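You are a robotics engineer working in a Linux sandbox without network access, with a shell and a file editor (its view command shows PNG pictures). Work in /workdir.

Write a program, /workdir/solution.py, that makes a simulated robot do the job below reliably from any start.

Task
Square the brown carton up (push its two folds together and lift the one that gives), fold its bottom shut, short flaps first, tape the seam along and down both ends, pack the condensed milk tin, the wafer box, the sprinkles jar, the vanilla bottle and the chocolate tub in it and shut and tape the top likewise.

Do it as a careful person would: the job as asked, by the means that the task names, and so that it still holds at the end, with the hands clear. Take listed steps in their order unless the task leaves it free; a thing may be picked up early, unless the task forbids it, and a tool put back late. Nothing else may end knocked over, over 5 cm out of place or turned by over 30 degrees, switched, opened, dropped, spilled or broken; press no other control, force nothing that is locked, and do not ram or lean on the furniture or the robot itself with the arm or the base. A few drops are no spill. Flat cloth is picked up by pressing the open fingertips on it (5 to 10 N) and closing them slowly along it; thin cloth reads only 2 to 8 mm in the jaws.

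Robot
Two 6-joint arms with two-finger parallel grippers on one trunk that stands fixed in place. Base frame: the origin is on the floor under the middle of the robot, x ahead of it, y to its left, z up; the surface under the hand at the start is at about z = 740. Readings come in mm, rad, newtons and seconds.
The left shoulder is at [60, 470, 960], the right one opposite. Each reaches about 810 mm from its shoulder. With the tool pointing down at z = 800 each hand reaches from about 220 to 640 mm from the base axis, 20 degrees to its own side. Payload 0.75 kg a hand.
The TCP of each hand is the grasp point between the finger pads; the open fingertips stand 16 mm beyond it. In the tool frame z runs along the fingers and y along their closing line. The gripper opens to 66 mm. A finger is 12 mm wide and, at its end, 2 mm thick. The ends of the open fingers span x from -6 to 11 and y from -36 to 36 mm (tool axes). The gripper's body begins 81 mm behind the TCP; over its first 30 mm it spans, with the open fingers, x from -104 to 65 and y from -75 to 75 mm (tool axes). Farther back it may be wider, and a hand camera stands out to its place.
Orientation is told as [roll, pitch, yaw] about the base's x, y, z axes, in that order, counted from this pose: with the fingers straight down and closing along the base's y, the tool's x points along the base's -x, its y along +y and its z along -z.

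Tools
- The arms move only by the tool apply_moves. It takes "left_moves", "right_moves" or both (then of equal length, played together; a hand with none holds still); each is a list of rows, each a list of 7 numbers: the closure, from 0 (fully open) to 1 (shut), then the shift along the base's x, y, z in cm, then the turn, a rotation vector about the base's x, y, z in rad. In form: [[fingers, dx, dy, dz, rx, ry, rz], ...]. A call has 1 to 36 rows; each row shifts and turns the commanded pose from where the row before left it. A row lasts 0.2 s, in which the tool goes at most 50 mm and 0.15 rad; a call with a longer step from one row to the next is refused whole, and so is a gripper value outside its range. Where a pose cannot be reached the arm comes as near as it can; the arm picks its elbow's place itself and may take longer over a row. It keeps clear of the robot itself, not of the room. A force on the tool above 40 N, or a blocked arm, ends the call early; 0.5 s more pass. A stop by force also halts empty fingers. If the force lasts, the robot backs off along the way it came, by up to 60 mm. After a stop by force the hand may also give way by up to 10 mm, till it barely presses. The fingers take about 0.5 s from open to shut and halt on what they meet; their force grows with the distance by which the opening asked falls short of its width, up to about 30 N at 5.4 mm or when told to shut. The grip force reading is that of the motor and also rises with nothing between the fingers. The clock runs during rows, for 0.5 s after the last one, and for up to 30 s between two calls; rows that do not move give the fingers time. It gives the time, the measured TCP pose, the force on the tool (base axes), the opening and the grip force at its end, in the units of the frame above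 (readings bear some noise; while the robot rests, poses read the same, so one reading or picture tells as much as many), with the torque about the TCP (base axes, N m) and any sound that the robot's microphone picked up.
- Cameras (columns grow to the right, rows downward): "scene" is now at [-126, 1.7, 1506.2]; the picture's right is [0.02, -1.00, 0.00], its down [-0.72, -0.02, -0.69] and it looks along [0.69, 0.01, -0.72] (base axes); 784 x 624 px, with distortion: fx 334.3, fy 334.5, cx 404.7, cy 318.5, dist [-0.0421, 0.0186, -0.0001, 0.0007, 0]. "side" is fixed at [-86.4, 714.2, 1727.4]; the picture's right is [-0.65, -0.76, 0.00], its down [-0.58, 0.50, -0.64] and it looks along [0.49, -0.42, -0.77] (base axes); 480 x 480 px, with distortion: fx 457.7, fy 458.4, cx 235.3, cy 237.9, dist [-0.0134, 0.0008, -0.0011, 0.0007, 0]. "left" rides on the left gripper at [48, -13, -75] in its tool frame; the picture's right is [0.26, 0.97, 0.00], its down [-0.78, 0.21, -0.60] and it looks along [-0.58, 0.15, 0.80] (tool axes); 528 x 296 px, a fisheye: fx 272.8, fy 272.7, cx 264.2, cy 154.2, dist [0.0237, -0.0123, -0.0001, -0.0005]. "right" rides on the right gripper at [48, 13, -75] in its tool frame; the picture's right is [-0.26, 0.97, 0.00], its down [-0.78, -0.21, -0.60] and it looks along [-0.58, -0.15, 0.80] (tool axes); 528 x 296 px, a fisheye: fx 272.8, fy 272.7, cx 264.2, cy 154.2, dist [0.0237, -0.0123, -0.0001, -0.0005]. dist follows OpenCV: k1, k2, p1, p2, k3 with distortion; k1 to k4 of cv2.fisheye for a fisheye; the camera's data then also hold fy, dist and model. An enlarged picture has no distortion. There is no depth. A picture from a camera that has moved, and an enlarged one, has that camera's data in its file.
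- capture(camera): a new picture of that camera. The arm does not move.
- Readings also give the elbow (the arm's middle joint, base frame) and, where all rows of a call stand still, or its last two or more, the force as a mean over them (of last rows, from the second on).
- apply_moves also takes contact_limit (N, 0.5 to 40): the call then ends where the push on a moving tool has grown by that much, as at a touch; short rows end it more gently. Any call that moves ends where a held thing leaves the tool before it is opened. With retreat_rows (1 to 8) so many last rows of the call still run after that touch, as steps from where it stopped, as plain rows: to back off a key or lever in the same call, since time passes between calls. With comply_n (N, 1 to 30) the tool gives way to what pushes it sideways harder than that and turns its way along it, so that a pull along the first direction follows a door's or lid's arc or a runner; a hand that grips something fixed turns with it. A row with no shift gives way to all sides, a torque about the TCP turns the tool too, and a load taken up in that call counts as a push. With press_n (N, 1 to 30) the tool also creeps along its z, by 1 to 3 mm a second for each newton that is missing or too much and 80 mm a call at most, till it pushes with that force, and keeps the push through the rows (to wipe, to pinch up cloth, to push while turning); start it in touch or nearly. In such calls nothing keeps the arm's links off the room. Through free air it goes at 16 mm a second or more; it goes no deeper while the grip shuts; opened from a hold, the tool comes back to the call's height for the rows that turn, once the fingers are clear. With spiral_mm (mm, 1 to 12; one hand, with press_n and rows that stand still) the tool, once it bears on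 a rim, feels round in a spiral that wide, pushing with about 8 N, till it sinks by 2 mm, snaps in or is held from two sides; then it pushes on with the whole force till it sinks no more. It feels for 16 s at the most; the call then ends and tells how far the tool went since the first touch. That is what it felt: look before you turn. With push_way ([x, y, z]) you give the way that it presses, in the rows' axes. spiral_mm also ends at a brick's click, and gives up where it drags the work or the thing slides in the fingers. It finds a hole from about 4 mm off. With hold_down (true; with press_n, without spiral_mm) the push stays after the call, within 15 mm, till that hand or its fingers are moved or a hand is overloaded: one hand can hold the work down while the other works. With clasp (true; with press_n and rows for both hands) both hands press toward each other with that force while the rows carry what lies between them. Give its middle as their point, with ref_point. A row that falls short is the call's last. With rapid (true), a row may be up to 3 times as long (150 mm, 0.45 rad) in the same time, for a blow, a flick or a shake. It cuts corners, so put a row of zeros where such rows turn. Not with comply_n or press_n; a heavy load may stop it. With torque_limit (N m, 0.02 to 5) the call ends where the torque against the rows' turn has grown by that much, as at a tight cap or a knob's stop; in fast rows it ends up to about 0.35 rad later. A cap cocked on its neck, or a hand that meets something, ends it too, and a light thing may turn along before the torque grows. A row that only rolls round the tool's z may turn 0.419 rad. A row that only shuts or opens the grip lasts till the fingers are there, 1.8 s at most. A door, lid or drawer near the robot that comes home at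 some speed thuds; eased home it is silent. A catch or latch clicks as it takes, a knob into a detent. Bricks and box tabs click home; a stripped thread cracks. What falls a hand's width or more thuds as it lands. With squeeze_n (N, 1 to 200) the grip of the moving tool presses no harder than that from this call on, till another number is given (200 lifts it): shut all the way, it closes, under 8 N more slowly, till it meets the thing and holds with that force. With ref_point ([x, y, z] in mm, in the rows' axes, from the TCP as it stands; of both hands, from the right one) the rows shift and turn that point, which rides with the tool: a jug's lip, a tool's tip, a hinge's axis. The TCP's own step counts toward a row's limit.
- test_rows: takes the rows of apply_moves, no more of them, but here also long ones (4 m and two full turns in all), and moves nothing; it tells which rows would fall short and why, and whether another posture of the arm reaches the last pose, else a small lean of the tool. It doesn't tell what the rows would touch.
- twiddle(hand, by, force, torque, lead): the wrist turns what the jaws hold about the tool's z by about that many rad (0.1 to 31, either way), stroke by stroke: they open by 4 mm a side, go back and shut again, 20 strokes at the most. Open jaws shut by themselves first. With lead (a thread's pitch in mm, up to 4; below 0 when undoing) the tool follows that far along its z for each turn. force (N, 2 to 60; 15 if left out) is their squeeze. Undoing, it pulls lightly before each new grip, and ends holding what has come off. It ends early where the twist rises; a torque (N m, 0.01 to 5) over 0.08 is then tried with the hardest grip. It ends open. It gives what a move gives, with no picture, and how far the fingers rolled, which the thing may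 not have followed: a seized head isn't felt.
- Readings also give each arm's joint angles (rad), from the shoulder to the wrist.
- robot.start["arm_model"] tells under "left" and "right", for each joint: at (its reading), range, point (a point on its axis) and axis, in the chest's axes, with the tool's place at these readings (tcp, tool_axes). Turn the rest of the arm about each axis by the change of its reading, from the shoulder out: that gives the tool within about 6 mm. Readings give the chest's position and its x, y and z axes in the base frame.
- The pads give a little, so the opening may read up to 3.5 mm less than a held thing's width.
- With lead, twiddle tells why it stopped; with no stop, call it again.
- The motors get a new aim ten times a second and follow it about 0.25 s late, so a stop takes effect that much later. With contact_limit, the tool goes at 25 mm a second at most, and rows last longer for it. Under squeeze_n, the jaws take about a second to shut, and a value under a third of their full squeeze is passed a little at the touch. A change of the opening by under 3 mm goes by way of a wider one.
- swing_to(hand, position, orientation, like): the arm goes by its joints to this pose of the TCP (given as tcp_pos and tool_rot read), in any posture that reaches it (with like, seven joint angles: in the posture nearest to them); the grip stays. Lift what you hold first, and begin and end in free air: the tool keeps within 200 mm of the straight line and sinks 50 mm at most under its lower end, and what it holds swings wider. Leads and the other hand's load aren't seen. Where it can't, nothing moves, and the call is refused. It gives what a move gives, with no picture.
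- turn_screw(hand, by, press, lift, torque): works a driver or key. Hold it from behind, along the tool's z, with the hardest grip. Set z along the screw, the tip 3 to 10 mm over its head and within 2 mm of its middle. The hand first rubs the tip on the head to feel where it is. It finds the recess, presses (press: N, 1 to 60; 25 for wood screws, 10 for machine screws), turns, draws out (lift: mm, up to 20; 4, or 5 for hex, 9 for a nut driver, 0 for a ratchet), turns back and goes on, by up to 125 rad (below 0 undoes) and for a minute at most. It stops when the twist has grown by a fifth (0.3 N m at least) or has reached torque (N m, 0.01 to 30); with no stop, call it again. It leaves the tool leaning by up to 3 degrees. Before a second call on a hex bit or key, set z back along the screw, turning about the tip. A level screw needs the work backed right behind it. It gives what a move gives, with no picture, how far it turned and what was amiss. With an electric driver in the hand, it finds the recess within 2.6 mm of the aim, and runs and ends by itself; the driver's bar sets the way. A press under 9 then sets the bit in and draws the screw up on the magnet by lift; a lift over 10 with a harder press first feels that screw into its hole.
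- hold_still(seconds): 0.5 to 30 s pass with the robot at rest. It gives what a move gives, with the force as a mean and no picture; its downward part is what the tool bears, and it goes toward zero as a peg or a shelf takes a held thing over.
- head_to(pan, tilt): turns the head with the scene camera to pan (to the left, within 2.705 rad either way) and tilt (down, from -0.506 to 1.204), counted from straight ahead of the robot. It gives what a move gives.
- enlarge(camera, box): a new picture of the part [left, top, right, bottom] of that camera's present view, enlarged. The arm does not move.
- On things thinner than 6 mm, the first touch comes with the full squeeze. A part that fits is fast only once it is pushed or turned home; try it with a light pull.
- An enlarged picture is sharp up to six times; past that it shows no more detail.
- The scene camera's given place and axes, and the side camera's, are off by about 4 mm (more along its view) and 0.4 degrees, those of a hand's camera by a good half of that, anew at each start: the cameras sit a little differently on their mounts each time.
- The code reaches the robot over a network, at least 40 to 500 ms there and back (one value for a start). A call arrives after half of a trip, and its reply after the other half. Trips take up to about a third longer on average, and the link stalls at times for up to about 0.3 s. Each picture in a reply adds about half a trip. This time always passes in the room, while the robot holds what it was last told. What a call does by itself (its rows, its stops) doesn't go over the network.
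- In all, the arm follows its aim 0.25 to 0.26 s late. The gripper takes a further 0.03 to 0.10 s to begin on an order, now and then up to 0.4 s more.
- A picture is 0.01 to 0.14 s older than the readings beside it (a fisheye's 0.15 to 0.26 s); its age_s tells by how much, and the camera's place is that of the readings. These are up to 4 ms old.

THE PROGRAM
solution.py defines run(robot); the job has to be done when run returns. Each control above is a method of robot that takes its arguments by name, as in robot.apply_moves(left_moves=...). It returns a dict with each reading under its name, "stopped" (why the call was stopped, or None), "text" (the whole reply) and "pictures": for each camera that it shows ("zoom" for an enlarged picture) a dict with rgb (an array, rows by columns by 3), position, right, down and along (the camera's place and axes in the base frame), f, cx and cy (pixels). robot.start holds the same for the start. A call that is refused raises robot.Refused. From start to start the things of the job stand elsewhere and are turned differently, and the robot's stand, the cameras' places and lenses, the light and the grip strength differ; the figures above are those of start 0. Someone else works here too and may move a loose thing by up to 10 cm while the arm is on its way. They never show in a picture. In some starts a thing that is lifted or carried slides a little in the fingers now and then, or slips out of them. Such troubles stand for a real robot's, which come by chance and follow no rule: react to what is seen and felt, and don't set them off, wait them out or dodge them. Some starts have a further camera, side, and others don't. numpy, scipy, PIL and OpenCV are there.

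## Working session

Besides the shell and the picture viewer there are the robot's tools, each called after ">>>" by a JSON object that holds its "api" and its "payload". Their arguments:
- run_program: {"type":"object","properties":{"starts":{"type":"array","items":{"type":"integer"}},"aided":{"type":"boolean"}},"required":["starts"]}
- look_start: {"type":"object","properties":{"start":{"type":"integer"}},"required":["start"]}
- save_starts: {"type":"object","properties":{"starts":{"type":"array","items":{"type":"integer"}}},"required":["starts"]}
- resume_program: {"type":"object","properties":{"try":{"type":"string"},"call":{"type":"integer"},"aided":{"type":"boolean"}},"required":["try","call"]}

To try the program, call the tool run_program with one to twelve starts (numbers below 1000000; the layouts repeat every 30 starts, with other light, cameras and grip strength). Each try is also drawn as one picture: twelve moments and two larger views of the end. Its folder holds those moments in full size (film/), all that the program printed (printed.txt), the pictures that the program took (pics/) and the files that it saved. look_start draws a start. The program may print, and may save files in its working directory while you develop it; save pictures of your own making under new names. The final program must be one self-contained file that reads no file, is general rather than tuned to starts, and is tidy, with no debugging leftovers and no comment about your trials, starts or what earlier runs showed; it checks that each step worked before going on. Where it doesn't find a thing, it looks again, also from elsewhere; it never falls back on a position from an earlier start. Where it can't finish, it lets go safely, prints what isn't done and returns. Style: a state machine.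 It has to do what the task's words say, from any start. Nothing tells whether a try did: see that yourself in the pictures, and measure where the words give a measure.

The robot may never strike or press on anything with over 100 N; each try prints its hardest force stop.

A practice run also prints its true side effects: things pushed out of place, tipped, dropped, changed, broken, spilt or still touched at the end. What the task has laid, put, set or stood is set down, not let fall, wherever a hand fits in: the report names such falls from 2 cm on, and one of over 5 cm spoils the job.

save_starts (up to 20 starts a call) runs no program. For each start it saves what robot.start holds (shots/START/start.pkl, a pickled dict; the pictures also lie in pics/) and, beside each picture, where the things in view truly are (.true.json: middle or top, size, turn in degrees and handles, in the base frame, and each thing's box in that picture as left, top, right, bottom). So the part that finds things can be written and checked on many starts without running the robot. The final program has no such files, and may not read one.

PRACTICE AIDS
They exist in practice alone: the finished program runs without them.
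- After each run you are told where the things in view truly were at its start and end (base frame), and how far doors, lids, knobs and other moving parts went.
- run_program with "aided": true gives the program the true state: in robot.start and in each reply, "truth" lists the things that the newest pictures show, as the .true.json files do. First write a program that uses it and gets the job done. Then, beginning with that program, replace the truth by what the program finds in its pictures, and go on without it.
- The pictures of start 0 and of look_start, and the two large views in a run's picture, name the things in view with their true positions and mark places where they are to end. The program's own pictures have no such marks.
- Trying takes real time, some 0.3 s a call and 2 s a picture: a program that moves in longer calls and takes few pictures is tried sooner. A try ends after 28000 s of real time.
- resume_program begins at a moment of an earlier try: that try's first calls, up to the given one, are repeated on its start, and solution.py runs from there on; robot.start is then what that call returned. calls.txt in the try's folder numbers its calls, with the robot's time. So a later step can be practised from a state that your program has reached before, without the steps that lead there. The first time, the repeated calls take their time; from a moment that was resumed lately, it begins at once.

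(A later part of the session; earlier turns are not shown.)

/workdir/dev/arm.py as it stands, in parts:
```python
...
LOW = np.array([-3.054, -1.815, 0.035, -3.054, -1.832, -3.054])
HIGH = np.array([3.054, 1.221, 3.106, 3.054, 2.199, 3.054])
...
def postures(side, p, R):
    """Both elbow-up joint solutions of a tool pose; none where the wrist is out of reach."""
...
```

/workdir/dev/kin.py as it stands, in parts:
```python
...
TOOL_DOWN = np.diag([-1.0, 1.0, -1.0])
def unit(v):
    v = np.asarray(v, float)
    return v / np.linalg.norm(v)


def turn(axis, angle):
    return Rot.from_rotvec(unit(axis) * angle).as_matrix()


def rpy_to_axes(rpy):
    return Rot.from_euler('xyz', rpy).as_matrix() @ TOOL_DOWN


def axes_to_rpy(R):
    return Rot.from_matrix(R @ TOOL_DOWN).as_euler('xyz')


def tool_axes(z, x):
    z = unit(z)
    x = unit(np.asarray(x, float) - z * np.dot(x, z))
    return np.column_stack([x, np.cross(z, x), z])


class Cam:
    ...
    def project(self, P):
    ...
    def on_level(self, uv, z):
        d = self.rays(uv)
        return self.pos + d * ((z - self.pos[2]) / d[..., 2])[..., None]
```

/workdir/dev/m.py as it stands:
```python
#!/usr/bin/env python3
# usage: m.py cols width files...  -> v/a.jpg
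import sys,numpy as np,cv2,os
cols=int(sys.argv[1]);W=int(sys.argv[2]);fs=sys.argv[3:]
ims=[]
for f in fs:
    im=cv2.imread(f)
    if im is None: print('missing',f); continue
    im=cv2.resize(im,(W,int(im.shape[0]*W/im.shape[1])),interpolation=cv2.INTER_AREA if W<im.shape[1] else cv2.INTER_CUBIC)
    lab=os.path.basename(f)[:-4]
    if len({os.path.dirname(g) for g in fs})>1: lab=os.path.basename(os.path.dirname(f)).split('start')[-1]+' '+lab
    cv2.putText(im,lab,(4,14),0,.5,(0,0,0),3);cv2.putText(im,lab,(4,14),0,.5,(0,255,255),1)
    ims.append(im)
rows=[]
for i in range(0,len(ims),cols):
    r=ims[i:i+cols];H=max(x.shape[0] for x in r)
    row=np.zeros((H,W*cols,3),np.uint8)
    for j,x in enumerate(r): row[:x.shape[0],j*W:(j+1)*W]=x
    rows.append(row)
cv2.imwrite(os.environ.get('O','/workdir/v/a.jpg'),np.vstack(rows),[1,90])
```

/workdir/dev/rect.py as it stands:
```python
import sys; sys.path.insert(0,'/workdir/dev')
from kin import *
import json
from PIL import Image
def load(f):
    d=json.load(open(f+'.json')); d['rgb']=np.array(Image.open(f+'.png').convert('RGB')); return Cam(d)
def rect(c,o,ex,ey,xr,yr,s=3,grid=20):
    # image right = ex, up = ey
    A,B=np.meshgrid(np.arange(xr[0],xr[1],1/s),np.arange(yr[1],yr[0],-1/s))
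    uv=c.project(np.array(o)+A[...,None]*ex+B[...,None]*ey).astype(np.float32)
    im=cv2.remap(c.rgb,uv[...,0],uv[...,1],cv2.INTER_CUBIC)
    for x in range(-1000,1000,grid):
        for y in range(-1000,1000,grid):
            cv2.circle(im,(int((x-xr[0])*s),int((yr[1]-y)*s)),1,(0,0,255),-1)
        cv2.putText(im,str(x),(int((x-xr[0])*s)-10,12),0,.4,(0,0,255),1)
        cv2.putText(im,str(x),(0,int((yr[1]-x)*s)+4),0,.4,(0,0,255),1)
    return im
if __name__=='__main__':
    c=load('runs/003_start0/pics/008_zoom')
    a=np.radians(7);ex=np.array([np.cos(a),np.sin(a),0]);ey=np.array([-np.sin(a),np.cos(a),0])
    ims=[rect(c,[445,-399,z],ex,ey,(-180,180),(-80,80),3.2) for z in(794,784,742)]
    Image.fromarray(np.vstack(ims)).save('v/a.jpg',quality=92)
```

View /workdir/v/a.jpg

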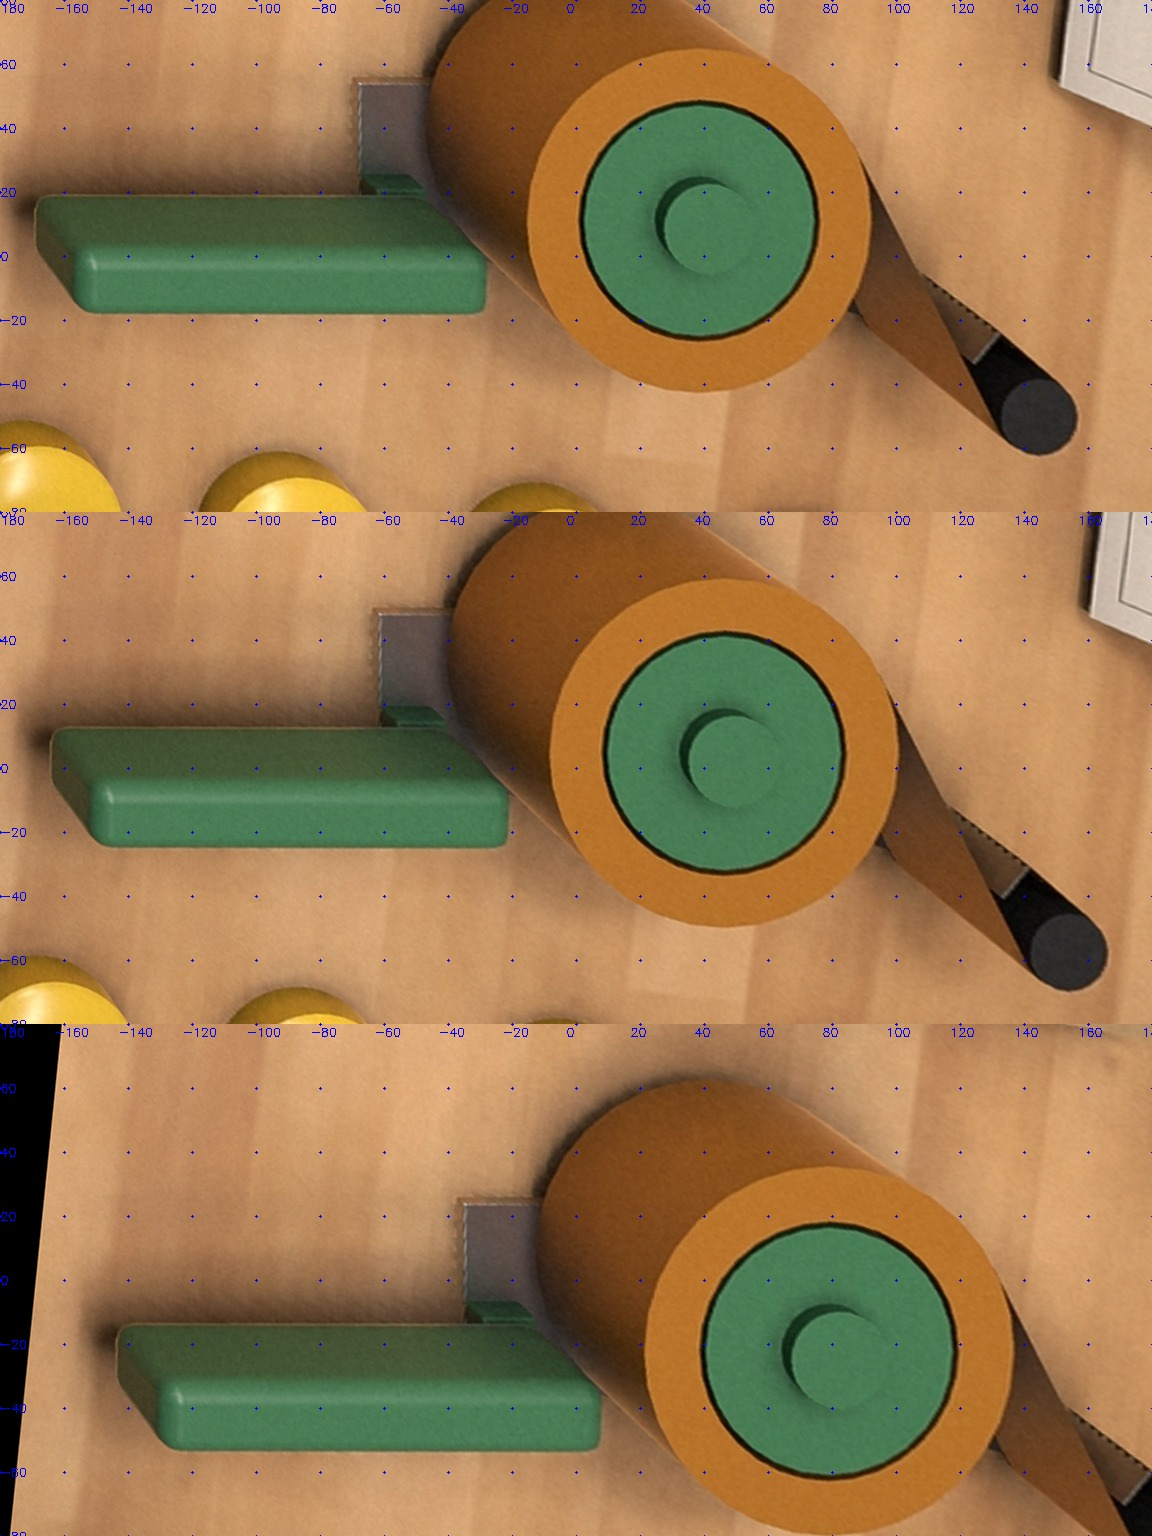

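```bash
cd /workdir
cat > dev/mot.py <<'E'


SIDES = ('left', 'right')


def rotvec(R):
    return Rot.from_matrix(R).as_rotvec()


class Arms:
    """Both arms, moved through absolute tool poses."""

    def __init__(self, robot):
        self.robot = robot
        self.last = robot.start
        self.aim = {s: self.read(s) for s in SIDES}
        self.grip = {s: 0.0 for s in SIDES}

    def read(self, side):
        return np.array(self.last[side + '_tcp_pos'], float), rpy_to_axes(self.last[side + '_tool_rot'])

    def joints(self, side):
        return np.delete(self.last[side + '_joint angles'], 2)

    def force(self, side):
        return np.array(self.last[side + '_contact_force'], float)

    def opening(self, side):
        return self.last[side + '_opening']

    def swing(self, side, p, R, like=None):
        extra = {} if like is None else {'like': [float(v) for v in np.insert(like, 2, 0)]}
        self.last = self.robot.swing_to(hand=side, position=[float(v) for v in p], orientation=axes_to_rpy(R).tolist(), **extra)
        self.aim[side] = (np.array(p, float), R)

    def move(self, left=None, right=None, speed=150.0, spin=0.7, rest=0, **options):
        """Play way points (position, axes[, closure]) of one hand or, in step, of both."""
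        paths = {s: w if isinstance(w, list) else [w] for s, w in zip(SIDES, (left, right)) if w is not None}
        poses = {s: [(*self.aim[s], self.grip[s])] for s in paths}
        for i in range(max(map(len, paths.values()))):
            legs, n = {}, 1
            for s, path in paths.items():
                p0, R0, g0 = poses[s][-1]
                w = path[min(i, len(path) - 1)]
                dp = np.zeros(3) if w[0] is None else np.asarray(w[0], float) - p0
                dr = np.zeros(3) if w[1] is None else rotvec(w[1] @ R0.T)
                legs[s] = p0, R0, dp, dr, w[2] if len(w) > 2 else g0
                n = max(n, int(np.ceil(np.linalg.norm(dp) / (0.2 * speed))), int(np.ceil(np.linalg.norm(dr) / (0.2 * spin))))
            for s, (p0, R0, dp, dr, g) in legs.items():
                poses[s] += [(p0 + dp * t, Rot.from_rotvec(dr * t).as_matrix() @ R0, g) for t in np.arange(1, n + 1) / n]
        for s in poses:
            poses[s] += [poses[s][-1]] * rest
        total = len(next(iter(poses.values()))) - 1
        for first in range(0, total, 36):
            rows = {}
            for s, seq in poses.items():
                part = seq[first:first + 37]
                rows[s + '_moves'] = [[float(b[2]), *((b[0] - a[0]) / 10).tolist(), *rotvec(b[1] @ a[1].T).tolist()] for a, b in zip(part, part[1:])]
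                self.aim[s], self.grip[s] = part[-1][:2], part[-1][2]
            self.last = self.robot.apply_moves(**rows, **options)
            if self.last['stopped']:
                print('STOP', self.last['stopped'])
                for s in poses:
                    self.aim[s] = self.read(s)
                return False
        return True
E
cat > dev/e2.py <<'E'
import json,pickle,time
from PIL import Image
np.set_printoptions(precision=2,suppress=True,linewidth=200)
def run(robot):
    A=Arms(robot)
    print(robot.test_rows(right_moves=[[0,1,0,0,0,0,0]]))
    print(robot.test_rows(right_moves=[[0,1,0,0,0,0,0],[0,60,0,0,0,0,0]]))
    data=[]
    A.move(left=([300,560,1060],TOOL_DOWN),right=([300,-600,1060],TOOL_DOWN),speed=240)
    for b in [[170,200,340,335],[280,200,450,335],[380,200,550,335],[540,200,770,385],[170,300,340,435],[280,300,450,435],[380,300,550,435],[500,300,670,435]]:
        r=robot.enlarge(camera='scene',box=b)
        data.append(dict(cam='scene',pic=r['pictures']['zoom'],truth=r.get('truth')))
    rng=np.random.default_rng(1)
    for side,sg in(('right',-1),('left',1)):
        n=0
        while n<16:
            p=np.array([rng.uniform(330,540),rng.uniform(-300,-20) if sg<0 else rng.uniform(-120,200),rng.uniform(900,1030)])
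            z=unit([rng.uniform(-.3,.6),-sg*rng.uniform(-.2,1.2),-1])
            R=tool_axes(z,[-1,0,0])@turn(Z,rng.uniform(-2,2))
            c=p+R@[48,0,-75];a=R@[-.58,0,.8]
            if a[2]>-.5: continue
            t=c+a*(740-c[2])/a[2]
            if not(380<t[0]<650 and -300<t[1]<200):continue
            qs=postures(side,p,R)
            if not qs or (qs[0]<LOW+.1).any() or (qs[0]>HIGH-.1).any() or qs[0][2]<.5: continue
            try: A.swing(side,p,R,qs[0])
            except robot.Refused as e: print(e);continue
            n+=1
            A.last=robot.hold_still(seconds=.5)
            t0=time.time()
            r=robot.capture(camera=side)
            t1=time.time()
            r2=robot.enlarge(camera=side,box=[124,0,404,250])
            print(side,A.joints(side)-qs[0],A.read(side)[0]-p,round(t1-t0,1),round(time.time()-t1,1))
            data.append(dict(cam=side,pic=r2['pictures']['zoom'],full=r['pictures'][side],q=A.joints(side),qc=qs[0],pose=A.read(side),truth=r.get('truth')))
        A.swing(side,[300,sg*600,1060],TOOL_DOWN,postures(side,np.array([300,sg*600,1060]),TOOL_DOWN)[0])
    pickle.dump(data,open('cal.pkl','wb'))
    A.move(right=[([300,-250,1000],TOOL_DOWN,1),([320,-250,790],TOOL_DOWN,1)])
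    A.move(right=([320,-250,720],TOOL_DOWN,1),contact_limit=6)
    print(A.last['text'])
    print(robot.test_rows(right_moves=[[0,1,0,0,0,0,0],[0,60,0,0,0,0,0]]))
    for dz in[0,0,-3,-3,-3,-3,-3,5,5,5,5,5,5,20]:
        A.move(right=(A.aim['right'][0]+[0,0,dz],None),rest=2)
        print(A.aim['right'][0],A.read('right')[0],A.force('right'))
E
cat dev/kin.py dev/arm.py dev/mot.py dev/e2.py > solution.py
```

```text
(no output)
```

>>> {"api": "run_program", "payload": {"starts": [0], "aided": true}}

```text
start 0: the program ran to its end; ended at 151 s after 158 calls; force stops 1, the hardest at 47 N; side effects: none; picture: runs/005_start0/film.png
truly, at the start (base frame, mm): brown carton middle [493.0, -44.0, 742.0], turned -94.0 degrees; condensed milk tin middle [359.0, 205.0, 773.0], turned -3.0 degrees; brown carton inside top [444.0, -40.0, 818.0], turned -94.0 degrees; wafer box middle [442.0, 154.0, 780.0], turned 74.0 degrees; sprinkles jar middle [618.0, 144.0, 777.0], turned -4.0 degrees; vanilla bottle middle [548.0, 143.0, 781.0], turned 172.0 degrees; chocolate tub middle [643.0, 233.0, 767.0], turned 63.0 degrees; brown carton left bottom flap middle [405.0, -12.0, 748.0], turned to 0.0 degrees (shut 90.0, open 0.0); brown carton front bottom flap middle [399.0, -37.0, 742.0], turned to 0.0 degrees (shut 90.0, open 0.0); brown carton back bottom flap middle [388.0, -186.0, 751.0], turned to 0.0 degrees (shut 90.0, open 0.0); brown carton left wall middle [495.0, -19.0, 748.0], turned to 2.0 degrees (shut 90.0, open 0.0); brown carton back wall middle [481.0, -193.0, 751.0], turned to 178.0 degrees (shut 90.0, open 0.0); brown carton left top flap middle [585.0, -26.0, 748.0], turned to 0.0 degrees (shut 90.0, open 0.0); brown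 carton front top flap middle [587.0, -51.0, 742.0], turned to 0.0 degrees (shut 90.0, open 0.0); brown carton back top flap middle [575.0, -201.0, 751.0], turned to 0.0 degrees (shut 90.0, open 0.0); yellow pudding basin middle [465.0, 510.0, 776.0], turned -90.0 degrees
truly, at the end (base frame, mm): brown carton middle [493.0, -44.0, 742.0], turned -94.0 degrees; condensed milk tin middle [359.0, 205.0, 773.0], turned -3.0 degrees; brown carton inside top [444.0, -40.0, 818.0], turned -94.0 degrees; wafer box middle [442.0, 154.0, 780.0], turned 74.0 degrees; sprinkles jar middle [618.0, 144.0, 777.0], turned -4.0 degrees; vanilla bottle middle [548.0, 143.0, 781.0], turned 172.0 degrees; chocolate tub middle [643.0, 233.0, 767.0], turned 63.0 degrees; brown carton right bottom flap middle [390.0, -211.0, 744.0], turned to -0.0 degrees (shut 90.0, open 0.0); brown carton back bottom flap middle [388.0, -186.0, 751.0], turned to 0.0 degrees (shut 90.0, open 0.0); brown carton back wall middle [481.0, -193.0, 751.0], turned to 178.0 degrees (shut 90.0, open 0.0); green tape gun middle [445.0, -399.0, 769.0], turned 7.0 degrees; brown carton front bottom flap middle [399.0, -37.0, 742.0], turned to 0.0 degrees (shut 90.0, open 0.0); brown carton left bottom flap middle [405.0, -12.0, 748.0], turned to 0.0 degrees (shut 90.0, open 0.0); brown carton back top flap middle [575.0, -201.0, 751.0], turned to 0.0 degrees (shut 90.0, open 0.0); push pop lid middle [311.0, -536.0, 749.0], turned -90.0 degrees; brown carton left wall middle [495.0, -19.0, 748.0], turned to 2.0 degrees (shut 90.0, open 0.0)
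truly, parts that move: brown carton left bottom flap turns from 90 (shut) to 0 (open) degrees: 0 at the start, 0 to 0 on the way, 0 at the end; brown carton front bottom flap turns from 90 (shut) to 0 (open) degrees: 0 at the start, 0 to 0 on the way, 0 at the end; brown carton back bottom flap turns from 90 (shut) to 0 (open) degrees: 0 at the start, 0 to 0 on the way, 0 at the end; brown carton left wall turns from 90 (shut) to 0 (open) degrees: 2 at the start, 2 to 2 on the way, 2 at the end; brown carton back wall turns from 90 (shut) to 0 (open) degrees: 178 at the start, 178 to 178 on the way, 178 at the end; brown carton left top flap turns from 90 (shut) to 0 (open) degrees: 0 at the start, 0 to 0 on the way, 0 at the end; brown carton front top flap turns from 90 (shut) to 0 (open) degrees: 0 at the start, 0 to 0 on the way, 0 at the end; brown carton back top flap turns from 90 (shut) to 0 (open) degrees: 0 at the start, 0 to 0 on the way, 0 at the end
': [-1.0, 0.08, 0.0], 'pivot': [473.0, -293.0, 749.0], 'now': 178.0, 'shut_open': [90.0, 0.0]}, {'name': 'green tape gun', 'centre': [445.0, -399.0, 769.0], 'size': [307.0, 125.0, 58.0], 'yaw': 7.0, 'tilt': 0, 'foot_top_z': [740.0, 798.0], 'handles': [[354.0, -427.0, 769.0]]}, {'name': 'brown carton front bottom flap', 'centre': [399.0, -37.0, 742.0], 'handles': [[372.0, -2.0, 742.0]], 'moves': 'turns', 'axis': [0.08, 1.0, 0.0], 'pivot': [438.0, -40.0, 742.0], 'now': 0.0, 'shut_open': [90.0, 0.0]}, {'name': 'brown carton left bottom flap', 'centre': [405.0, -12.0, 748.0], 'handles': [[374.0, -33.0, 749.0]], 'moves': 'turns', 'axis': [-0.08, -1.0, 0.03], 'pivot': [443.0, -15.0, 748.0], 'now': 0.0, 'shut_open': [90.0, 0.0]}, {'name': 'brown carton back top flap', 'centre': [575.0, -201.0, 751.0], 'handles': [[605.0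, -203.0, 751.0]], 'moves': 'turns', 'axis': [0.08, 1.0, 0.0], 'pivot': [537.0, -198.0, 751.0], 'now': 0.0, 'shut_open': [90.0, 0.0]}, {'name': 'brown carton left wall', 'centre': [495.0, -19.0, 748.0], 'moves': 'turns', 'axis': [-1.0, 0.08, 0.0], 'pivot': [489.0, -94.0, 749.0], 'now': 2.0, 'shut_open': [90.0, 0.0]}, {'name': 'push pop lid', 'centre': [311.0, -536.0, 749.0], 'size': [57.0, 57.0, 18.0], 'yaw': -90.0, 'tilt': 0, 'foot_top_z': [740.0, 758.0]}, {'name': 'push pop lid', 'centre': [398.0, -536.0, 749.0], 'size': [57.0, 57.0, 18.0], 'yaw': -90.0, 'tilt': 0, 'foot_top_z': [740.0, 758.0]}], 'pictures': {}}
[ 317.6 -250.1  756.3] [ 317.6 -250.1  756.3] [-1.6 -0.4  0.6]
[ 317.6 -250.1  756.3] [ 317.6 -250.1  756.4] [ 0.1 -0.8 -0.8]
[ 317.6 -250.1  753.3] [ 317.8 -250.   756.4] [-2.3 -2.2  1.2]
[ 317.6 -250.1  750.3] [ 318.1 -249.9  756.2] [-6.4 -5.6 14.5]
[ 317.6 -250.1  747.3] [ 318.2 -249.9  756.2] [-10.1  -8.4  24.5]
[ 317.6 -250.1  744.3] [ 318.3 -250.   756.1] [-11.9 -10.4  33.4]
STOP stopped in row 3 (right hand): the force on the tool passed its limit at 47 N (the readings are from after the stop); the commanded pose is now the measured one
[ 318.2 -250.6  756.1] [ 318.2 -250.6  756.1] [-6.8 -9.3 16.6]
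[ 318.2 -250.6  761.1] [ 316.6 -252.1  756.2] [ 0.6  0.7 -2.7]
[ 318.2 -250.6  766.1] [ 314.6 -253.1  758. ] [ 1.   1.5 -4.2]
[ 318.2 -250.6  771.1] [ 314.7 -252.9  762.7] [ 0.3  0.2 -4. ]
[ 318.2 -250.6  776.1] [ 314.8 -252.9  767. ] [ 0.5  0.1 -4.7]
[ 318.2 -250.6  781.1] [ 314.5 -253.   772.3] [-0.8 -0.9 -5.3]
[ 318.2 -250.6  786.1] [ 314.7 -252.9  778.1] [ 0.1  0.7 -4.2]
[ 318.2 -250.6  806.1] [ 315.  -252.7  796.9] [ 0.4  0.  -4.6]
```

```bash
cd /workdir; head -36 runs/005*/printed.txt | cut -c1-700
```

```text
{'stopped': None, 'text': 'every row is in reach', 'every row is in reach': '', 'truth': [{'name': 'brown carton', 'centre': [493.0, -44.0, 742.0], 'size': [200.0, 111.0, 4.0], 'yaw': -94.0, 'tilt': 0, 'foot_top_z': [740.0, 743.0]}, {'name': 'condensed milk tin', 'centre': [359.0, 205.0, 773.0], 'size': [54.0, 54.0, 66.0], 'yaw': -3.0, 'tilt': 0, 'foot_top_z': [740.0, 806.0]}, {'name': 'brown carton inside', 'top': [444.0, -40.0, 818.0], 'size': [188.0, 138.0], 'yaw': -94.0}, {'name': 'wafer box', 'centre': [442.0, 154.0, 780.0], 'size': [70.0, 36.0, 80.0], 'yaw': 74.0, 'tilt': 0, 'foot_top_z': [740.0, 820.0]}, {'name': 'sprinkles jar', 'centre': [618.0, 144.0, 777.0], 'size': [44.0, 44.0, 7
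{'stopped': None, 'text': 'right hand would fall short: row 2 (row 2: the arm is stretched; short by 515.0 mm and 0.0 rad; no clear posture reaches the last pose from here)', 'right hand would fall short': 'row 2 (row 2: the arm is stretched; short by 515.0 mm and 0.0 rad; no clear posture reaches the last pose from here)', 'truth': [{'name': 'brown carton', 'centre': [493.0, -44.0, 742.0], 'size': [200.0, 111.0, 4.0], 'yaw': -94.0, 'tilt': 0, 'foot_top_z': [740.0, 743.0]}, {'name': 'condensed milk tin', 'centre': [359.0, 205.0, 773.0], 'size': [54.0, 54.0, 66.0], 'yaw': -3.0, 'tilt': 0, 'foot_top_z': [740.0, 806.0]}, {'name': 'brown carton inside', 'top': [444.0, -40.0, 818.0], 'size': [188
right [-0.    0.    0.01 -0.01 -0.   -0.01] [-2.52 -3.28 -6.95] 1.4 1.2
right [-0.    0.02  0.    0.    0.01 -0.01] [ -2.14  -3.16 -14.22] 1.3 1.1
right [ 0.    0.04 -0.   -0.01  0.   -0.01] [ -1.17   0.56 -14.75] 1.4 1.1
right [-0.    0.    0.01  0.01 -0.01  0.01] [-2.12 -1.33 -5.18] 1.4 1.1
right [-0.    0.01  0.01  0.01 -0.   -0.01] [-1.46 -2.2  -6.13] 1.4 1.2
right [ 0.    0.    0.02 -0.01 -0.01  0.  ] [-1.59 -0.56 -7.24] 1.7 1.1
right [ 0.    0.05  0.   -0.   -0.01  0.  ] [  1.53   1.54 -22.11] 1.4 1.1
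right [-0.    0.01 -0.   -0.   -0.   -0.01] [ 1.22 -0.3  -2.11] 1.2 1.0
right [-0.    0.04 -0.01  0.    0.01 -0.  ] [ -0.64  -1.51 -12.29] 1.4 1.1
right [-0.    0.01  0.01 -0.    0.   -0.01] [-0.95 -2.71 -8.65] 1.3 1.1
right [-0.    0.03 -0.   -0.    0.    0.01] [ -0.72  -1.   -14.12] 1.9 1.1
right [ 0.    0.04 -0.   -0.01  0.    0.01] [ -1.14  -1.6  -14.05] 2.0 1.1
right [ 0.    0.    0.02 -0.   -0.01 -0.  ] [-1.8  -1.21 -6.9 ] 1.5 1.1
right [-0.    0.05  0.    0.   -0.    0.  ] [ -2.37  -3.52 -23.94] 1.1 1.1
right [ 0.    0.03  0.   -0.   -0.01 -0.  ] [ -0.    -0.   -12.27] 1.4 1.1
right [-0.    0.    0.01  0.01  0.01 -0.  ] [-1.89 -4.1  -7.3 ] 1.2 1.0
left [-0.    0.01  0.01  0.    0.   -0.01] [-2.21  4.8  -7.12] 1.0 1.0
left [ 0.    0.04 -0.   -0.    0.   -0.  ] [ -0.97  -0.89 -22.51] 1.3 1.2
left [-0.    0.01  0.01  0.    0.   -0.  ] [-1.3   3.22 -7.17] 1.2 0.9
left [ 0.    0.01  0.01 -0.    0.   -0.  ] [ -2.05   1.43 -10.12] 1.0 0.8
left [ 0.    0.05 -0.   -0.   -0.    0.  ] [ -0.5   -0.9  -23.76] 1.7 0.8
left [ 0.    0.    0.02 -0.01 -0.01  0.01] [-2.17  1.07 -7.21] 1.2 0.9
left [-0.    0.01 -0.    0.    0.01 -0.01] [ 0.08  1.38 -4.52] 1.0 0.8
left [ 0.    0.04 -0.    0.    0.01 -0.01] [ -2.26   0.75 -17.92] 1.2 1.0
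left [-0.    0.01  0.01  0.    0.    0.  ] [-0.73  3.48 -7.83] 1.2 0.9
left [-0.    0.01  0.02 -0.   -0.01 -0.  ] [-1.45  3.41 -7.46] 1.1 1.0
left [ 0.    0.01  0.01 -0.01 -0.   -0.  ] [-1.05  1.35 -7.73] 1.1 0.9
left [ 0.    0.05 -0.01  0.    0.01 -0.  ] [ -0.88  -1.3  -19.58] 1.1 1.0
left [-0.    0.01  0.01  0.    0.01 -0.01] [-1.86  5.21 -7.83] 1.2 0.9
left [ 0.    0.01  0.01  0.01  0.01 -0.01] [-3.97  0.61 -7.41] 1.2 1.0
left [ 0.    0.01 -0.01 -0.01 -0.    0.01] [-0.58 -0.21 -2.77] 1.5 1.1
left [-0.    0.04 -0.   -0.    0.    0.  ] [  1.13  -0.02 -20.52] 1.1 0.8
STOP stopped in row 2 (right hand): the force on the tool changed by as much as was asked; the commanded pose now lies on the row's line, as far along as the tool got
clock: 133.2
```

```bash
cd /workdir; ls runs/005*/pics | wc -l; dev/m.py 6 260 $(ls runs/005*/pics/*zoom.png | sed -n '2,4p;6,8p;9,14p;25,30p')
```

```text
152
```

View /workdir/v/a.jpg

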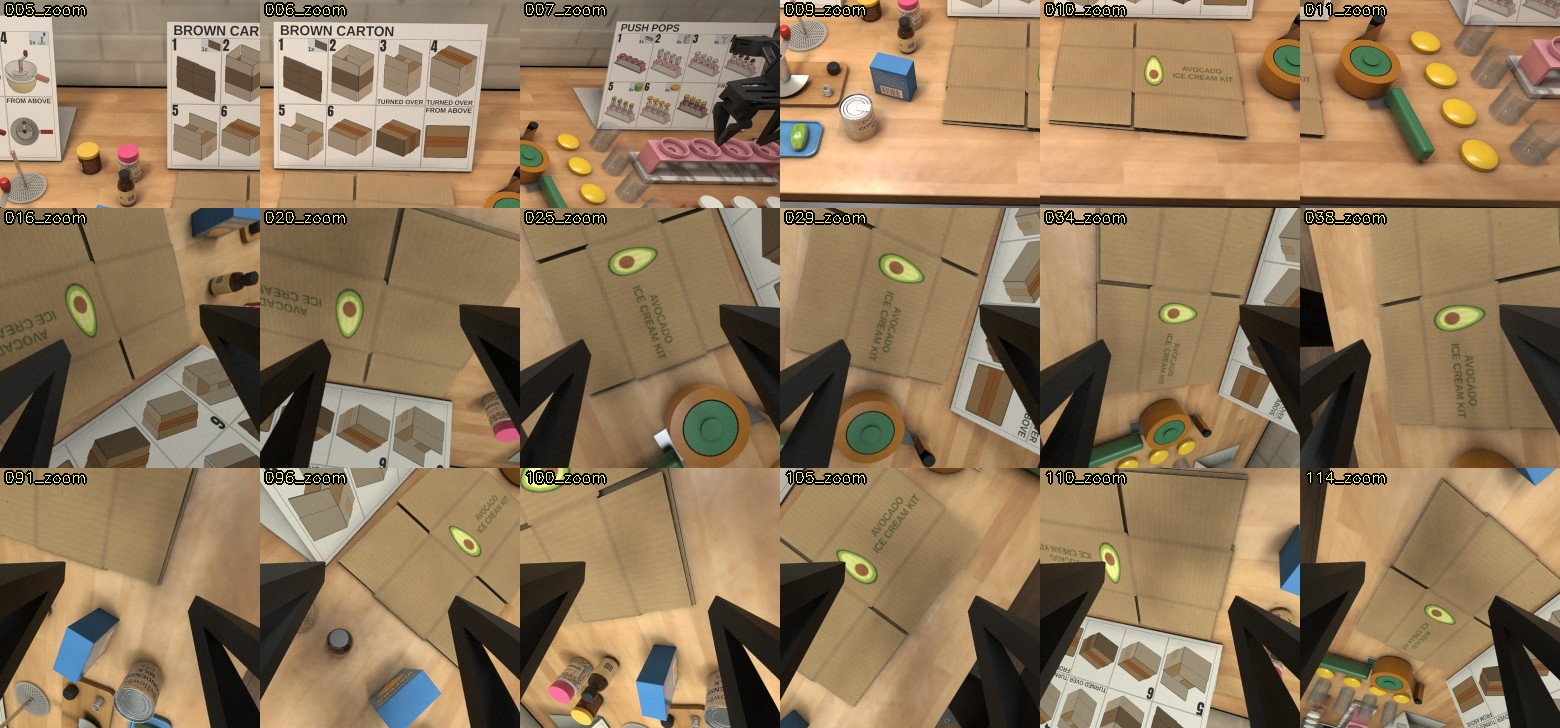

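```bash
cd /workdir; cat > dev/reg.py <<'E'


from scipy.optimize import least_squares
import copy
TABLE = 740.0
MAP_X, MAP_Y = np.arange(200.0, 900.0), np.arange(-640.0, 460.0)


def moved(cam, step, about=None):
    """The camera after a small rigid motion (shift, rotation vector) about a point."""
    out = copy.copy(cam)
    about = cam.pos if about is None else about
    R = Rot.from_rotvec(step[3:]).as_matrix()
    out.pos, out.R = about + R @ (cam.pos - about) + step[:3], R @ cam.R
    return out


def sample(cam, P, image=None):
    image = cam.rgb if image is None else image
    uv = cam.project(P).astype(np.float32)
    h, w = image.shape[:2]
    seen = (uv[..., 0] > 0) & (uv[..., 0] < w - 1) & (uv[..., 1] > 0) & (uv[..., 1] < h - 1) & ((P - cam.pos) @ cam.R[:, 2] > 10)
    uv[~seen] = 0
    return cv2.remap(image, uv[..., 0], uv[..., 1], cv2.INTER_LINEAR), seen


def grain(rgb):
    g = np.log(rgb.astype(np.float32)[..., 1:].mean(-1) + 8)
    d = cv2.GaussianBlur(g, (0, 0), 1.3) - cv2.GaussianBlur(g, (0, 0), 6)
    return d / np.sqrt(cv2.GaussianBlur(d * d, (0, 0), 8) + 0.008**2)


def plan_view(cam, P):
    blur = 0.4 * cam.f[0] / max(np.linalg.norm(cam.on_level(np.array(cam.rgb.shape[1::-1]) / 2.0, TABLE) - cam.pos), 100)
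    return sample(cam, P, cv2.GaussianBlur(cam.rgb, (0, 0), max(blur, 0.3)))


class TableMap:
    def __init__(self, cams, height=None):
        x, y = np.meshgrid(MAP_X, MAP_Y)
        self.P = np.stack([x, y, np.full_like(x, TABLE) if height is None else height(x, y)], -1)
        total, count = np.zeros(x.shape, np.float32), np.zeros(x.shape, np.float32)
        self.rgb = np.zeros(x.shape + (3,), np.uint8)
        for cam in cams:
            rgb, seen = plan_view(cam, self.P)
            self.rgb[seen] = rgb[seen]
            inner = cv2.erode(seen.astype(np.uint8), np.ones((31, 31), np.uint8))
            total += grain(rgb) * inner
            count += inner
        self.grain, self.seen = total / np.maximum(count, 1), count > 0

    def matches(self, cam, reach, half):
        rgb, seen = plan_view(cam, self.P)
        d = self.P - cam.pos
        seen &= self.seen & (rgb.max(-1) > 55) & (np.hypot(d[..., 0], d[..., 1]) < -2.2 * d[..., 2])
        ok = cv2.erode(seen.astype(np.uint8), np.ones((2 * half + 9,) * 2, np.uint8))
        g, out = grain(rgb), []
        m = half + reach
        for i in range(m, g.shape[0] - m - 1, 16):
            for j in range(m, g.shape[1] - m - 1, 16):
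                if ok[i, j]:
                    s = cv2.matchTemplate(self.grain[i - m:i + m + 1, j - m:j + m + 1], g[i - half:i + half + 1, j - half:j + half + 1], cv2.TM_CCOEFF_NORMED)
                    a, b = np.unravel_index(s.argmax(), s.shape)
                    if s[a, b] > 0.55 and 0 < a < 2 * reach and 0 < b < 2 * reach:
                        H = np.array([[s[a, b - 1] + s[a, b + 1] - 2 * s[a, b], 0], [0, s[a - 1, b] + s[a + 1, b] - 2 * s[a, b]]])
                        H[0, 1] = H[1, 0] = (s[a + 1, b + 1] + s[a - 1, b - 1] - s[a + 1, b - 1] - s[a - 1, b + 1]) / 4
                        if np.linalg.eigvalsh(H)[1] < -0.008:
                            sub = -np.linalg.solve(H, [(s[a, b + 1] - s[a, b - 1]) / 2, (s[a + 1, b] - s[a - 1, b]) / 2])
                            out.append([self.P[i, j], self.P[i + a - reach, j + b - reach] + [*np.clip(sub, -1, 1), 0]])
        return np.array(out).reshape(-1, 2, 3)

    def locate(self, cam):
        for reach, half, tol in ((45, 22, 3.0), (8, 18, 1.2)):
            m = self.matches(cam, reach, half)
            if len(m) < 12:
                return None
            _, keep = cv2.findHomography(m[:, 0, :2], m[:, 1, :2], cv2.RANSAC, tol)
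            m = m[keep.ravel() > 0]
            if len(m) < 12:
                return None
            uv = cam.project(m[:, 0])
            fit = least_squares(lambda s: np.r_[(moved(cam, s).on_level(uv, m[:, 1, 2]) - m[:, 1])[:, :2].ravel(), s[:3] / 20, s[3:] / 0.1], np.zeros(6), loss='soft_l1', f_scale=0.5, x_scale=[1, 1, 1, .005, .005, .005])
            cam = moved(cam, fit.x)
        cam.support, cam.rms, cam.pairs = len(m), np.sqrt(np.mean(fit.fun**2)), (uv, m[:, 1])
        return cam
E
cat > dev/lib.py <<'E'
import os
for _f in ['kin','arm','mot','reg']:
    exec(open(f'/workdir/dev/{_f}.py').read())
import pickle,json,glob,sys
from PIL import Image
np.set_printoptions(precision=2,suppress=True,linewidth=200)
def load(f):
    d=json.load(open(f+'.json')); d['rgb']=np.array(Image.open(f+'.png').convert('RGB')); return Cam(d)
E
cat > dev/c1.py <<'E'
from lib import *
data=pickle.load(open(glob.glob('/workdir/runs/005*/cal.pkl')[0],'rb'))
def height(x,y):
    a=np.radians(-94.4);u=(x-493)*np.cos(a)+(y+44)*np.sin(a);v=-(x-493)*np.sin(a)+(y+44)*np.cos(a)
    return np.where((u>-100)&(u<250)&(abs(v)<130),np.minimum(752.5,747+(u+100)*.035),740.)
M=TableMap([Cam(d['pic']) for d in data if d['cam']=='scene'],height)
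Image.fromarray(np.hstack([M.rgb,np.repeat(np.clip(M.grain*60+128,0,255).astype(np.uint8)[...,None],3,2)])).save('/workdir/v/a.jpg')
out=[]
for d in data:
    if d['cam']=='scene':continue
    p,R=d['pose'];s=''
    for k in('pic','full'):
        c0=Cam(d[k]);c=M.locate(c0)
        if c is None: s+=' none';continue
        dR=c.R@c0.R.T;pt=c.pos+dR@(p-c0.pos)
        s+=f' | n{c.support} {c.rms:.2f} dp{(pt-p).round(1)} rot{np.degrees(rotvec(dR)).round(1)}'
        if k=='full': s+=f' dq{np.degrees(postures(d["cam"],pt,dR@R)[0]-d["q"]).round(1)}'
        out.append((d['cam'],k,d['q'],d['qc'],p,R,pt,dR@R,c.support))
    print(d['cam'][0],d['q'].round(1),s)
pickle.dump(out,open('/workdir/dev/c1.pkl','wb'))
E
cd dev; time python3 c1.py
```

```text
r [0.3 0.6 1.2 0.7 1.4 0.3]  | n137 0.29 dp[-0.8  4.9 -8.8] rot[-2.5 -1.7  0.9] | n133 0.29 dp[-1.1  5.  -8.5] rot[-2.5 -1.9  0.8] dq[ 1.5 -0.1  0.5 -2.7 -1.9 -0. ]
r [ 0.9  0.6  1.2 -0.1  1.4  0.5]  | n162 0.27 dp[ 3.6  5.5 -1.1] rot[-0.5 -2.4  1.5] | n168 0.35 dp[ 3.9  6.2 -0.9] rot[-0.5 -2.5  1.4] dq[ 1.   0.6 -0.6 -2.3 -1.2  0.1]
r [0.3 0.  2.  0.6 0.7 1.7]  | n154 0.28 dp[ 0.3  3.  -5.6] rot[-1.7 -1.3  1.7] | n156 0.29 dp[ 0.   3.4 -5.5] rot[-2.  -1.4  1.6] dq[ 1.3  0.4  0.2 -2.1 -1.4 -0.2]
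r [0.4 0.2 1.6 0.4 1.1 1.3]  | n206 0.28 dp[ 2.2  3.3 -4.5] rot[-1.9 -1.4  1.1] | n151 0.34 dp[ 1.5  2.  -4.7] rot[-1.7 -1.7  1.2] dq[ 1.   0.1  0.3 -2.3 -1.5 -0.2]
r [ 1.   0.3  1.4 -0.3  1.2  2.4]  | n237 0.25 dp[0.8 5.9 1.1] rot[ 0.2 -2.3  1.8] | n173 0.41 dp[0.  5.7 1. ] rot[ 0.2 -2.6  1.8] dq[ 1.1 -0.4  0.9 -2.5 -2.   0.5]
r [0.3 0.7 1.  0.7 1.5 1.9]  | n247 0.33 dp[-1.8  4.4 -9. ] rot[-1.9 -1.6  0.7] | n152 0.36 dp[-2.1  3.7 -9. ] rot[-1.9 -1.7  0.7] dq[ 1.2 -0.4  1.4 -2.2 -1.9 -0.6]
r [ 0.3  0.5  1.1  0.3  1.6 -0.5]  | n140 0.26 dp[ 2.   3.8 -6.6] rot[-2.3 -1.9  0.8] | n119 0.37 dp[ 2.7  4.1 -5.8] rot[-2.3 -1.8  0.7] dq[ 1.4  0.2  0.1 -2.6 -1.5  0.4]
r [0.4 0.6 1.1 0.3 1.6 0. ]  | n126 0.25 dp[ 2.8  4.6 -5.5] rot[-2.4 -1.9  1.1] | n99 0.25 dp[ 3.8  5.  -5.6] rot[-2.3 -1.7  1.1] dq[ 1.5  1.  -1.2 -2.7 -0.6  0.7]
r [0.5 0.1 1.9 0.2 1.1 0.7]  | n169 0.82 dp[ 3.3  2.8 -2.7] rot[-1.5 -1.8  1.9] | n157 0.83 dp[ 3.4  2.8 -4.1] rot[-1.4 -2.1  1.9] dq[ 1.2  0.5 -0.  -2.5 -1.6  0.3]
r [0.6 0.5 1.1 0.3 0.9 2.2]  | n159 0.24 dp[-1.2  6.1 -3.6] rot[-1.2 -2.1  1. ] | n163 0.29 dp[-1.3  4.8 -3.5] rot[-1.1 -2.2  1. ] dq[ 1.1 -0.3  1.  -1.9 -2.  -0.3]
r [ 0.6  0.5  1.4 -0.   1.1 -0.8]  | n142 0.30 dp[ 2.3  7.5 -1.5] rot[-1.2 -2.6  1.7] | n101 0.31 dp[ 2.1  7.6 -1.2] rot[-1.1 -2.6  1.7] dq[ 1.4  0.4 -0.2 -2.7 -1.6  0.6]
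r [ 0.8  0.   2.1 -0.1  0.5  2.8]  | n109 0.28 dp[-0.5  8.3 -0.7] rot[-0.2 -2.   2.5] | n115 0.41 dp[-0.1  7.4  0. ] rot[-0.2 -1.9  2.5] dq[ 1.1  0.3  0.2 -1.9 -1.6 -0.2]
r [0.6 0.5 1.2 0.3 1.3 2.3]  | n180 0.41 dp[ 0.3  3.7 -4.3] rot[-0.9 -2.1  1. ] | n170 0.48 dp[ 0.2  3.6 -4.3] rot[-1.  -2.1  1. ] dq[ 1.  -0.1  0.6 -2.  -1.6 -0.1]
r [0.8 0.5 1.5 0.2 0.9 0.6]  | n89 0.24 dp[ 1.8  5.2 -2.1] rot[-0.6 -2.2  1.8] | n112 0.32 dp[ 2.2  5.3 -1.7] rot[-0.6 -2.2  1.9] dq[ 0.8  0.4 -0.5 -2.1 -1.1 -0.2]
r [ 0.3 -0.   2.1  0.9  1.   0.3]  | n202 0.28 dp[-0.8  2.7 -7.6] rot[-2.4 -1.5  1.6] | n165 0.28 dp[-0.1  2.7 -7.2] rot[-2.4 -1.5  1.6] dq[ 1.6  0.5 -0.2 -2.6 -1.6  0.5]
r [ 1.   0.2  1.7 -0.1  0.6  1.6]  | n208 0.36 dp[-0.6  7.4  0.5] rot[-0.  -2.2  1.9] | n137 0.53 dp[0.9 7.2 2.5] rot[ 0.  -1.9  1.8] dq[ 0.6  0.5 -0.8 -1.3 -0.7 -0.8]
l [ 1.   0.4  1.5 -0.2  0.9  2.6]  | n104 0.42 dp[-6.8 -5.5  5.5] rot[-0.9 -2.8 -2.3] | n87 0.45 dp[-6.8 -5.9  6.2] rot[-0.8 -2.6 -2.2] dq[ 1.5 -1.5  1.8 -2.4 -2.3  0.9]
l [0.4 0.4 1.5 0.9 0.7 1.9]  | n198 0.27 dp[-7.1  1.4 -1.1] rot[ 1.9 -2.6 -0.1] | n247 0.74 dp[-7.6  1.6 -0.8] rot[ 2.  -2.6 -0.1] dq[ 1.  -2.2  3.1 -1.6 -3.  -1. ]
l [ 1.1  0.6  1.2 -0.1  1.1  2.1]  | n120 0.38 dp[-4.7 -6.3  6.1] rot[-0.7 -2.6 -1.9] | n120 0.44 dp[-4.9 -5.6  6. ] rot[-0.7 -2.7 -1.8] dq[ 1.4 -1.3  1.5 -2.3 -2.   0.7]
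l [1.  0.7 0.9 0.1 1.  2.9]  | n230 0.30 dp[-7.3 -3.6  5.2] rot[-0.5 -3.2 -0.7] | n198 0.35 dp[-8.2 -3.8  5.6] rot[-0.4 -3.2 -0.8] dq[ 1.6 -1.9  2.9 -3.  -2.9  0.9]
l [0.8 0.4 1.4 0.2 1.  0.5]  | n182 0.27 dp[-2.3 -3.8  4.5] rot[ 0.  -3.  -1.2] | n195 0.37 dp[-1.5 -2.6  4.4] rot[-0.1 -3.  -1.3] dq[ 1.1 -1.3  1.3 -2.2 -2.2  0.1]
l [ 0.8  0.5  1.   0.2  1.5 -0.5]  | n325 0.68 dp[-0.9 -5.6  2.9] rot[ 0.1 -3.  -0.6] | n288 0.41 dp[ 0.  -5.3  2.6] rot[-0.  -3.  -0.6] dq[ 1.3 -0.8  0.7 -2.3 -2.   0.4]
l [1.  0.6 1.1 0.1 1.  0.8]  | n192 0.20 dp[-3.3 -3.9  5.4] rot[-0.4 -2.9 -1. ] | n209 0.85 dp[-3.3 -3.6  5.2] rot[-0.4 -3.  -0.9] dq[ 1.2 -1.3  1.8 -2.6 -2.6  0.5]
l [ 0.8  0.1  2.  -0.1  0.4  1.8]  | n184 0.37 dp[-7.2 -5.4  6.4] rot[-0.2 -2.7 -2.3] | n145 0.38 dp[-7.8 -4.3  6.9] rot[-0.3 -2.7 -2.3] dq[ 1.5 -1.7  1.7 -3.4 -1.9  1.7]
l [ 1.   0.4  1.4 -0.   0.9  0.4]  | n226 0.23 dp[-3.5 -6.1  6.2] rot[-0.4 -2.8 -1.6] | n231 0.42 dp[-3.  -5.5  6.2] rot[-0.5 -2.9 -1.7] dq[ 1.2 -1.   0.9 -2.5 -1.9  0.4]
l [ 1.   0.5  1.3 -0.1  1.1  2.7]  | n119 0.37 dp[-4.8 -4.8  6.3] rot[-0.8 -2.7 -1.8] | n106 0.39 dp[-5.8 -5.1  6. ] rot[-0.6 -2.9 -1.7] dq[ 1.5 -1.6  2.  -2.5 -2.3  0.7]
l [0.9 0.8 0.6 0.2 1.7 1.2]  | n190 0.32 dp[-0.7 -4.1  2.1] rot[-0.3 -2.7 -0.3] | n238 0.42 dp[-0.8 -3.3  1.9] rot[-0.3 -2.8 -0.3] dq[ 0.9 -1.9  2.9 -2.  -3.1 -0.2]
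l [0.5 0.2 1.8 0.9 0.8 1.2]  | n157 0.29 dp[-4.4  2.7 -1.8] rot[ 1.6 -2.6 -0.4] | n161 0.44 dp[-5.1  3.3 -2.3] rot[ 1.5 -2.7 -0.4] dq[ 0.8 -1.7  2.4 -1.7 -2.7 -0.8]
l [0.9 0.4 1.6 0.3 0.6 2.3]  | n93 0.31 dp[-7.  -1.8  3.7] rot[-0.5 -3.4 -1.4] | n91 0.38 dp[-7.  -1.4  3.6] rot[-0.4 -3.2 -1.4] dq[ 1.5 -1.7  2.4 -2.6 -3.2  0.6]
l [0.7 0.4 1.6 0.8 0.5 1.4]  | n177 0.32 dp[-6.8  0.6  1.1] rot[ 1.1 -3.2 -0.5] | n192 0.39 dp[-6.4  0.5  1.7] rot[ 1.3 -2.9 -0.5] dq[ 1.2 -1.7  2.3 -2.2 -2.9  0. ]
l [0.4 0.5 1.6 0.8 1.1 0.4]  | n83 0.36 dp[-3.6  1.6 -2.8] rot[ 2.  -2.5 -0.6] | n83 0.44 dp[-3.2  2.4 -3.3] rot[ 1.9 -2.5 -0.7] dq[ 0.9 -1.4  2.  -2.1 -2.7 -0.4]
l [0.8 0.2 1.9 0.5 0.4 2. ]  | n276 0.68 dp[-7.1 -0.9  4.2] rot[ 0.3 -3.3 -0.9] | n264 0.39 dp[-8.  -0.1  3.8] rot[ 0.2 -3.3 -0.9] dq[ 1.6 -1.8  2.3 -3.2 -3.1  1.3]
real	0m30.814s
user	0m29.491s
sys	0m1.173s
```

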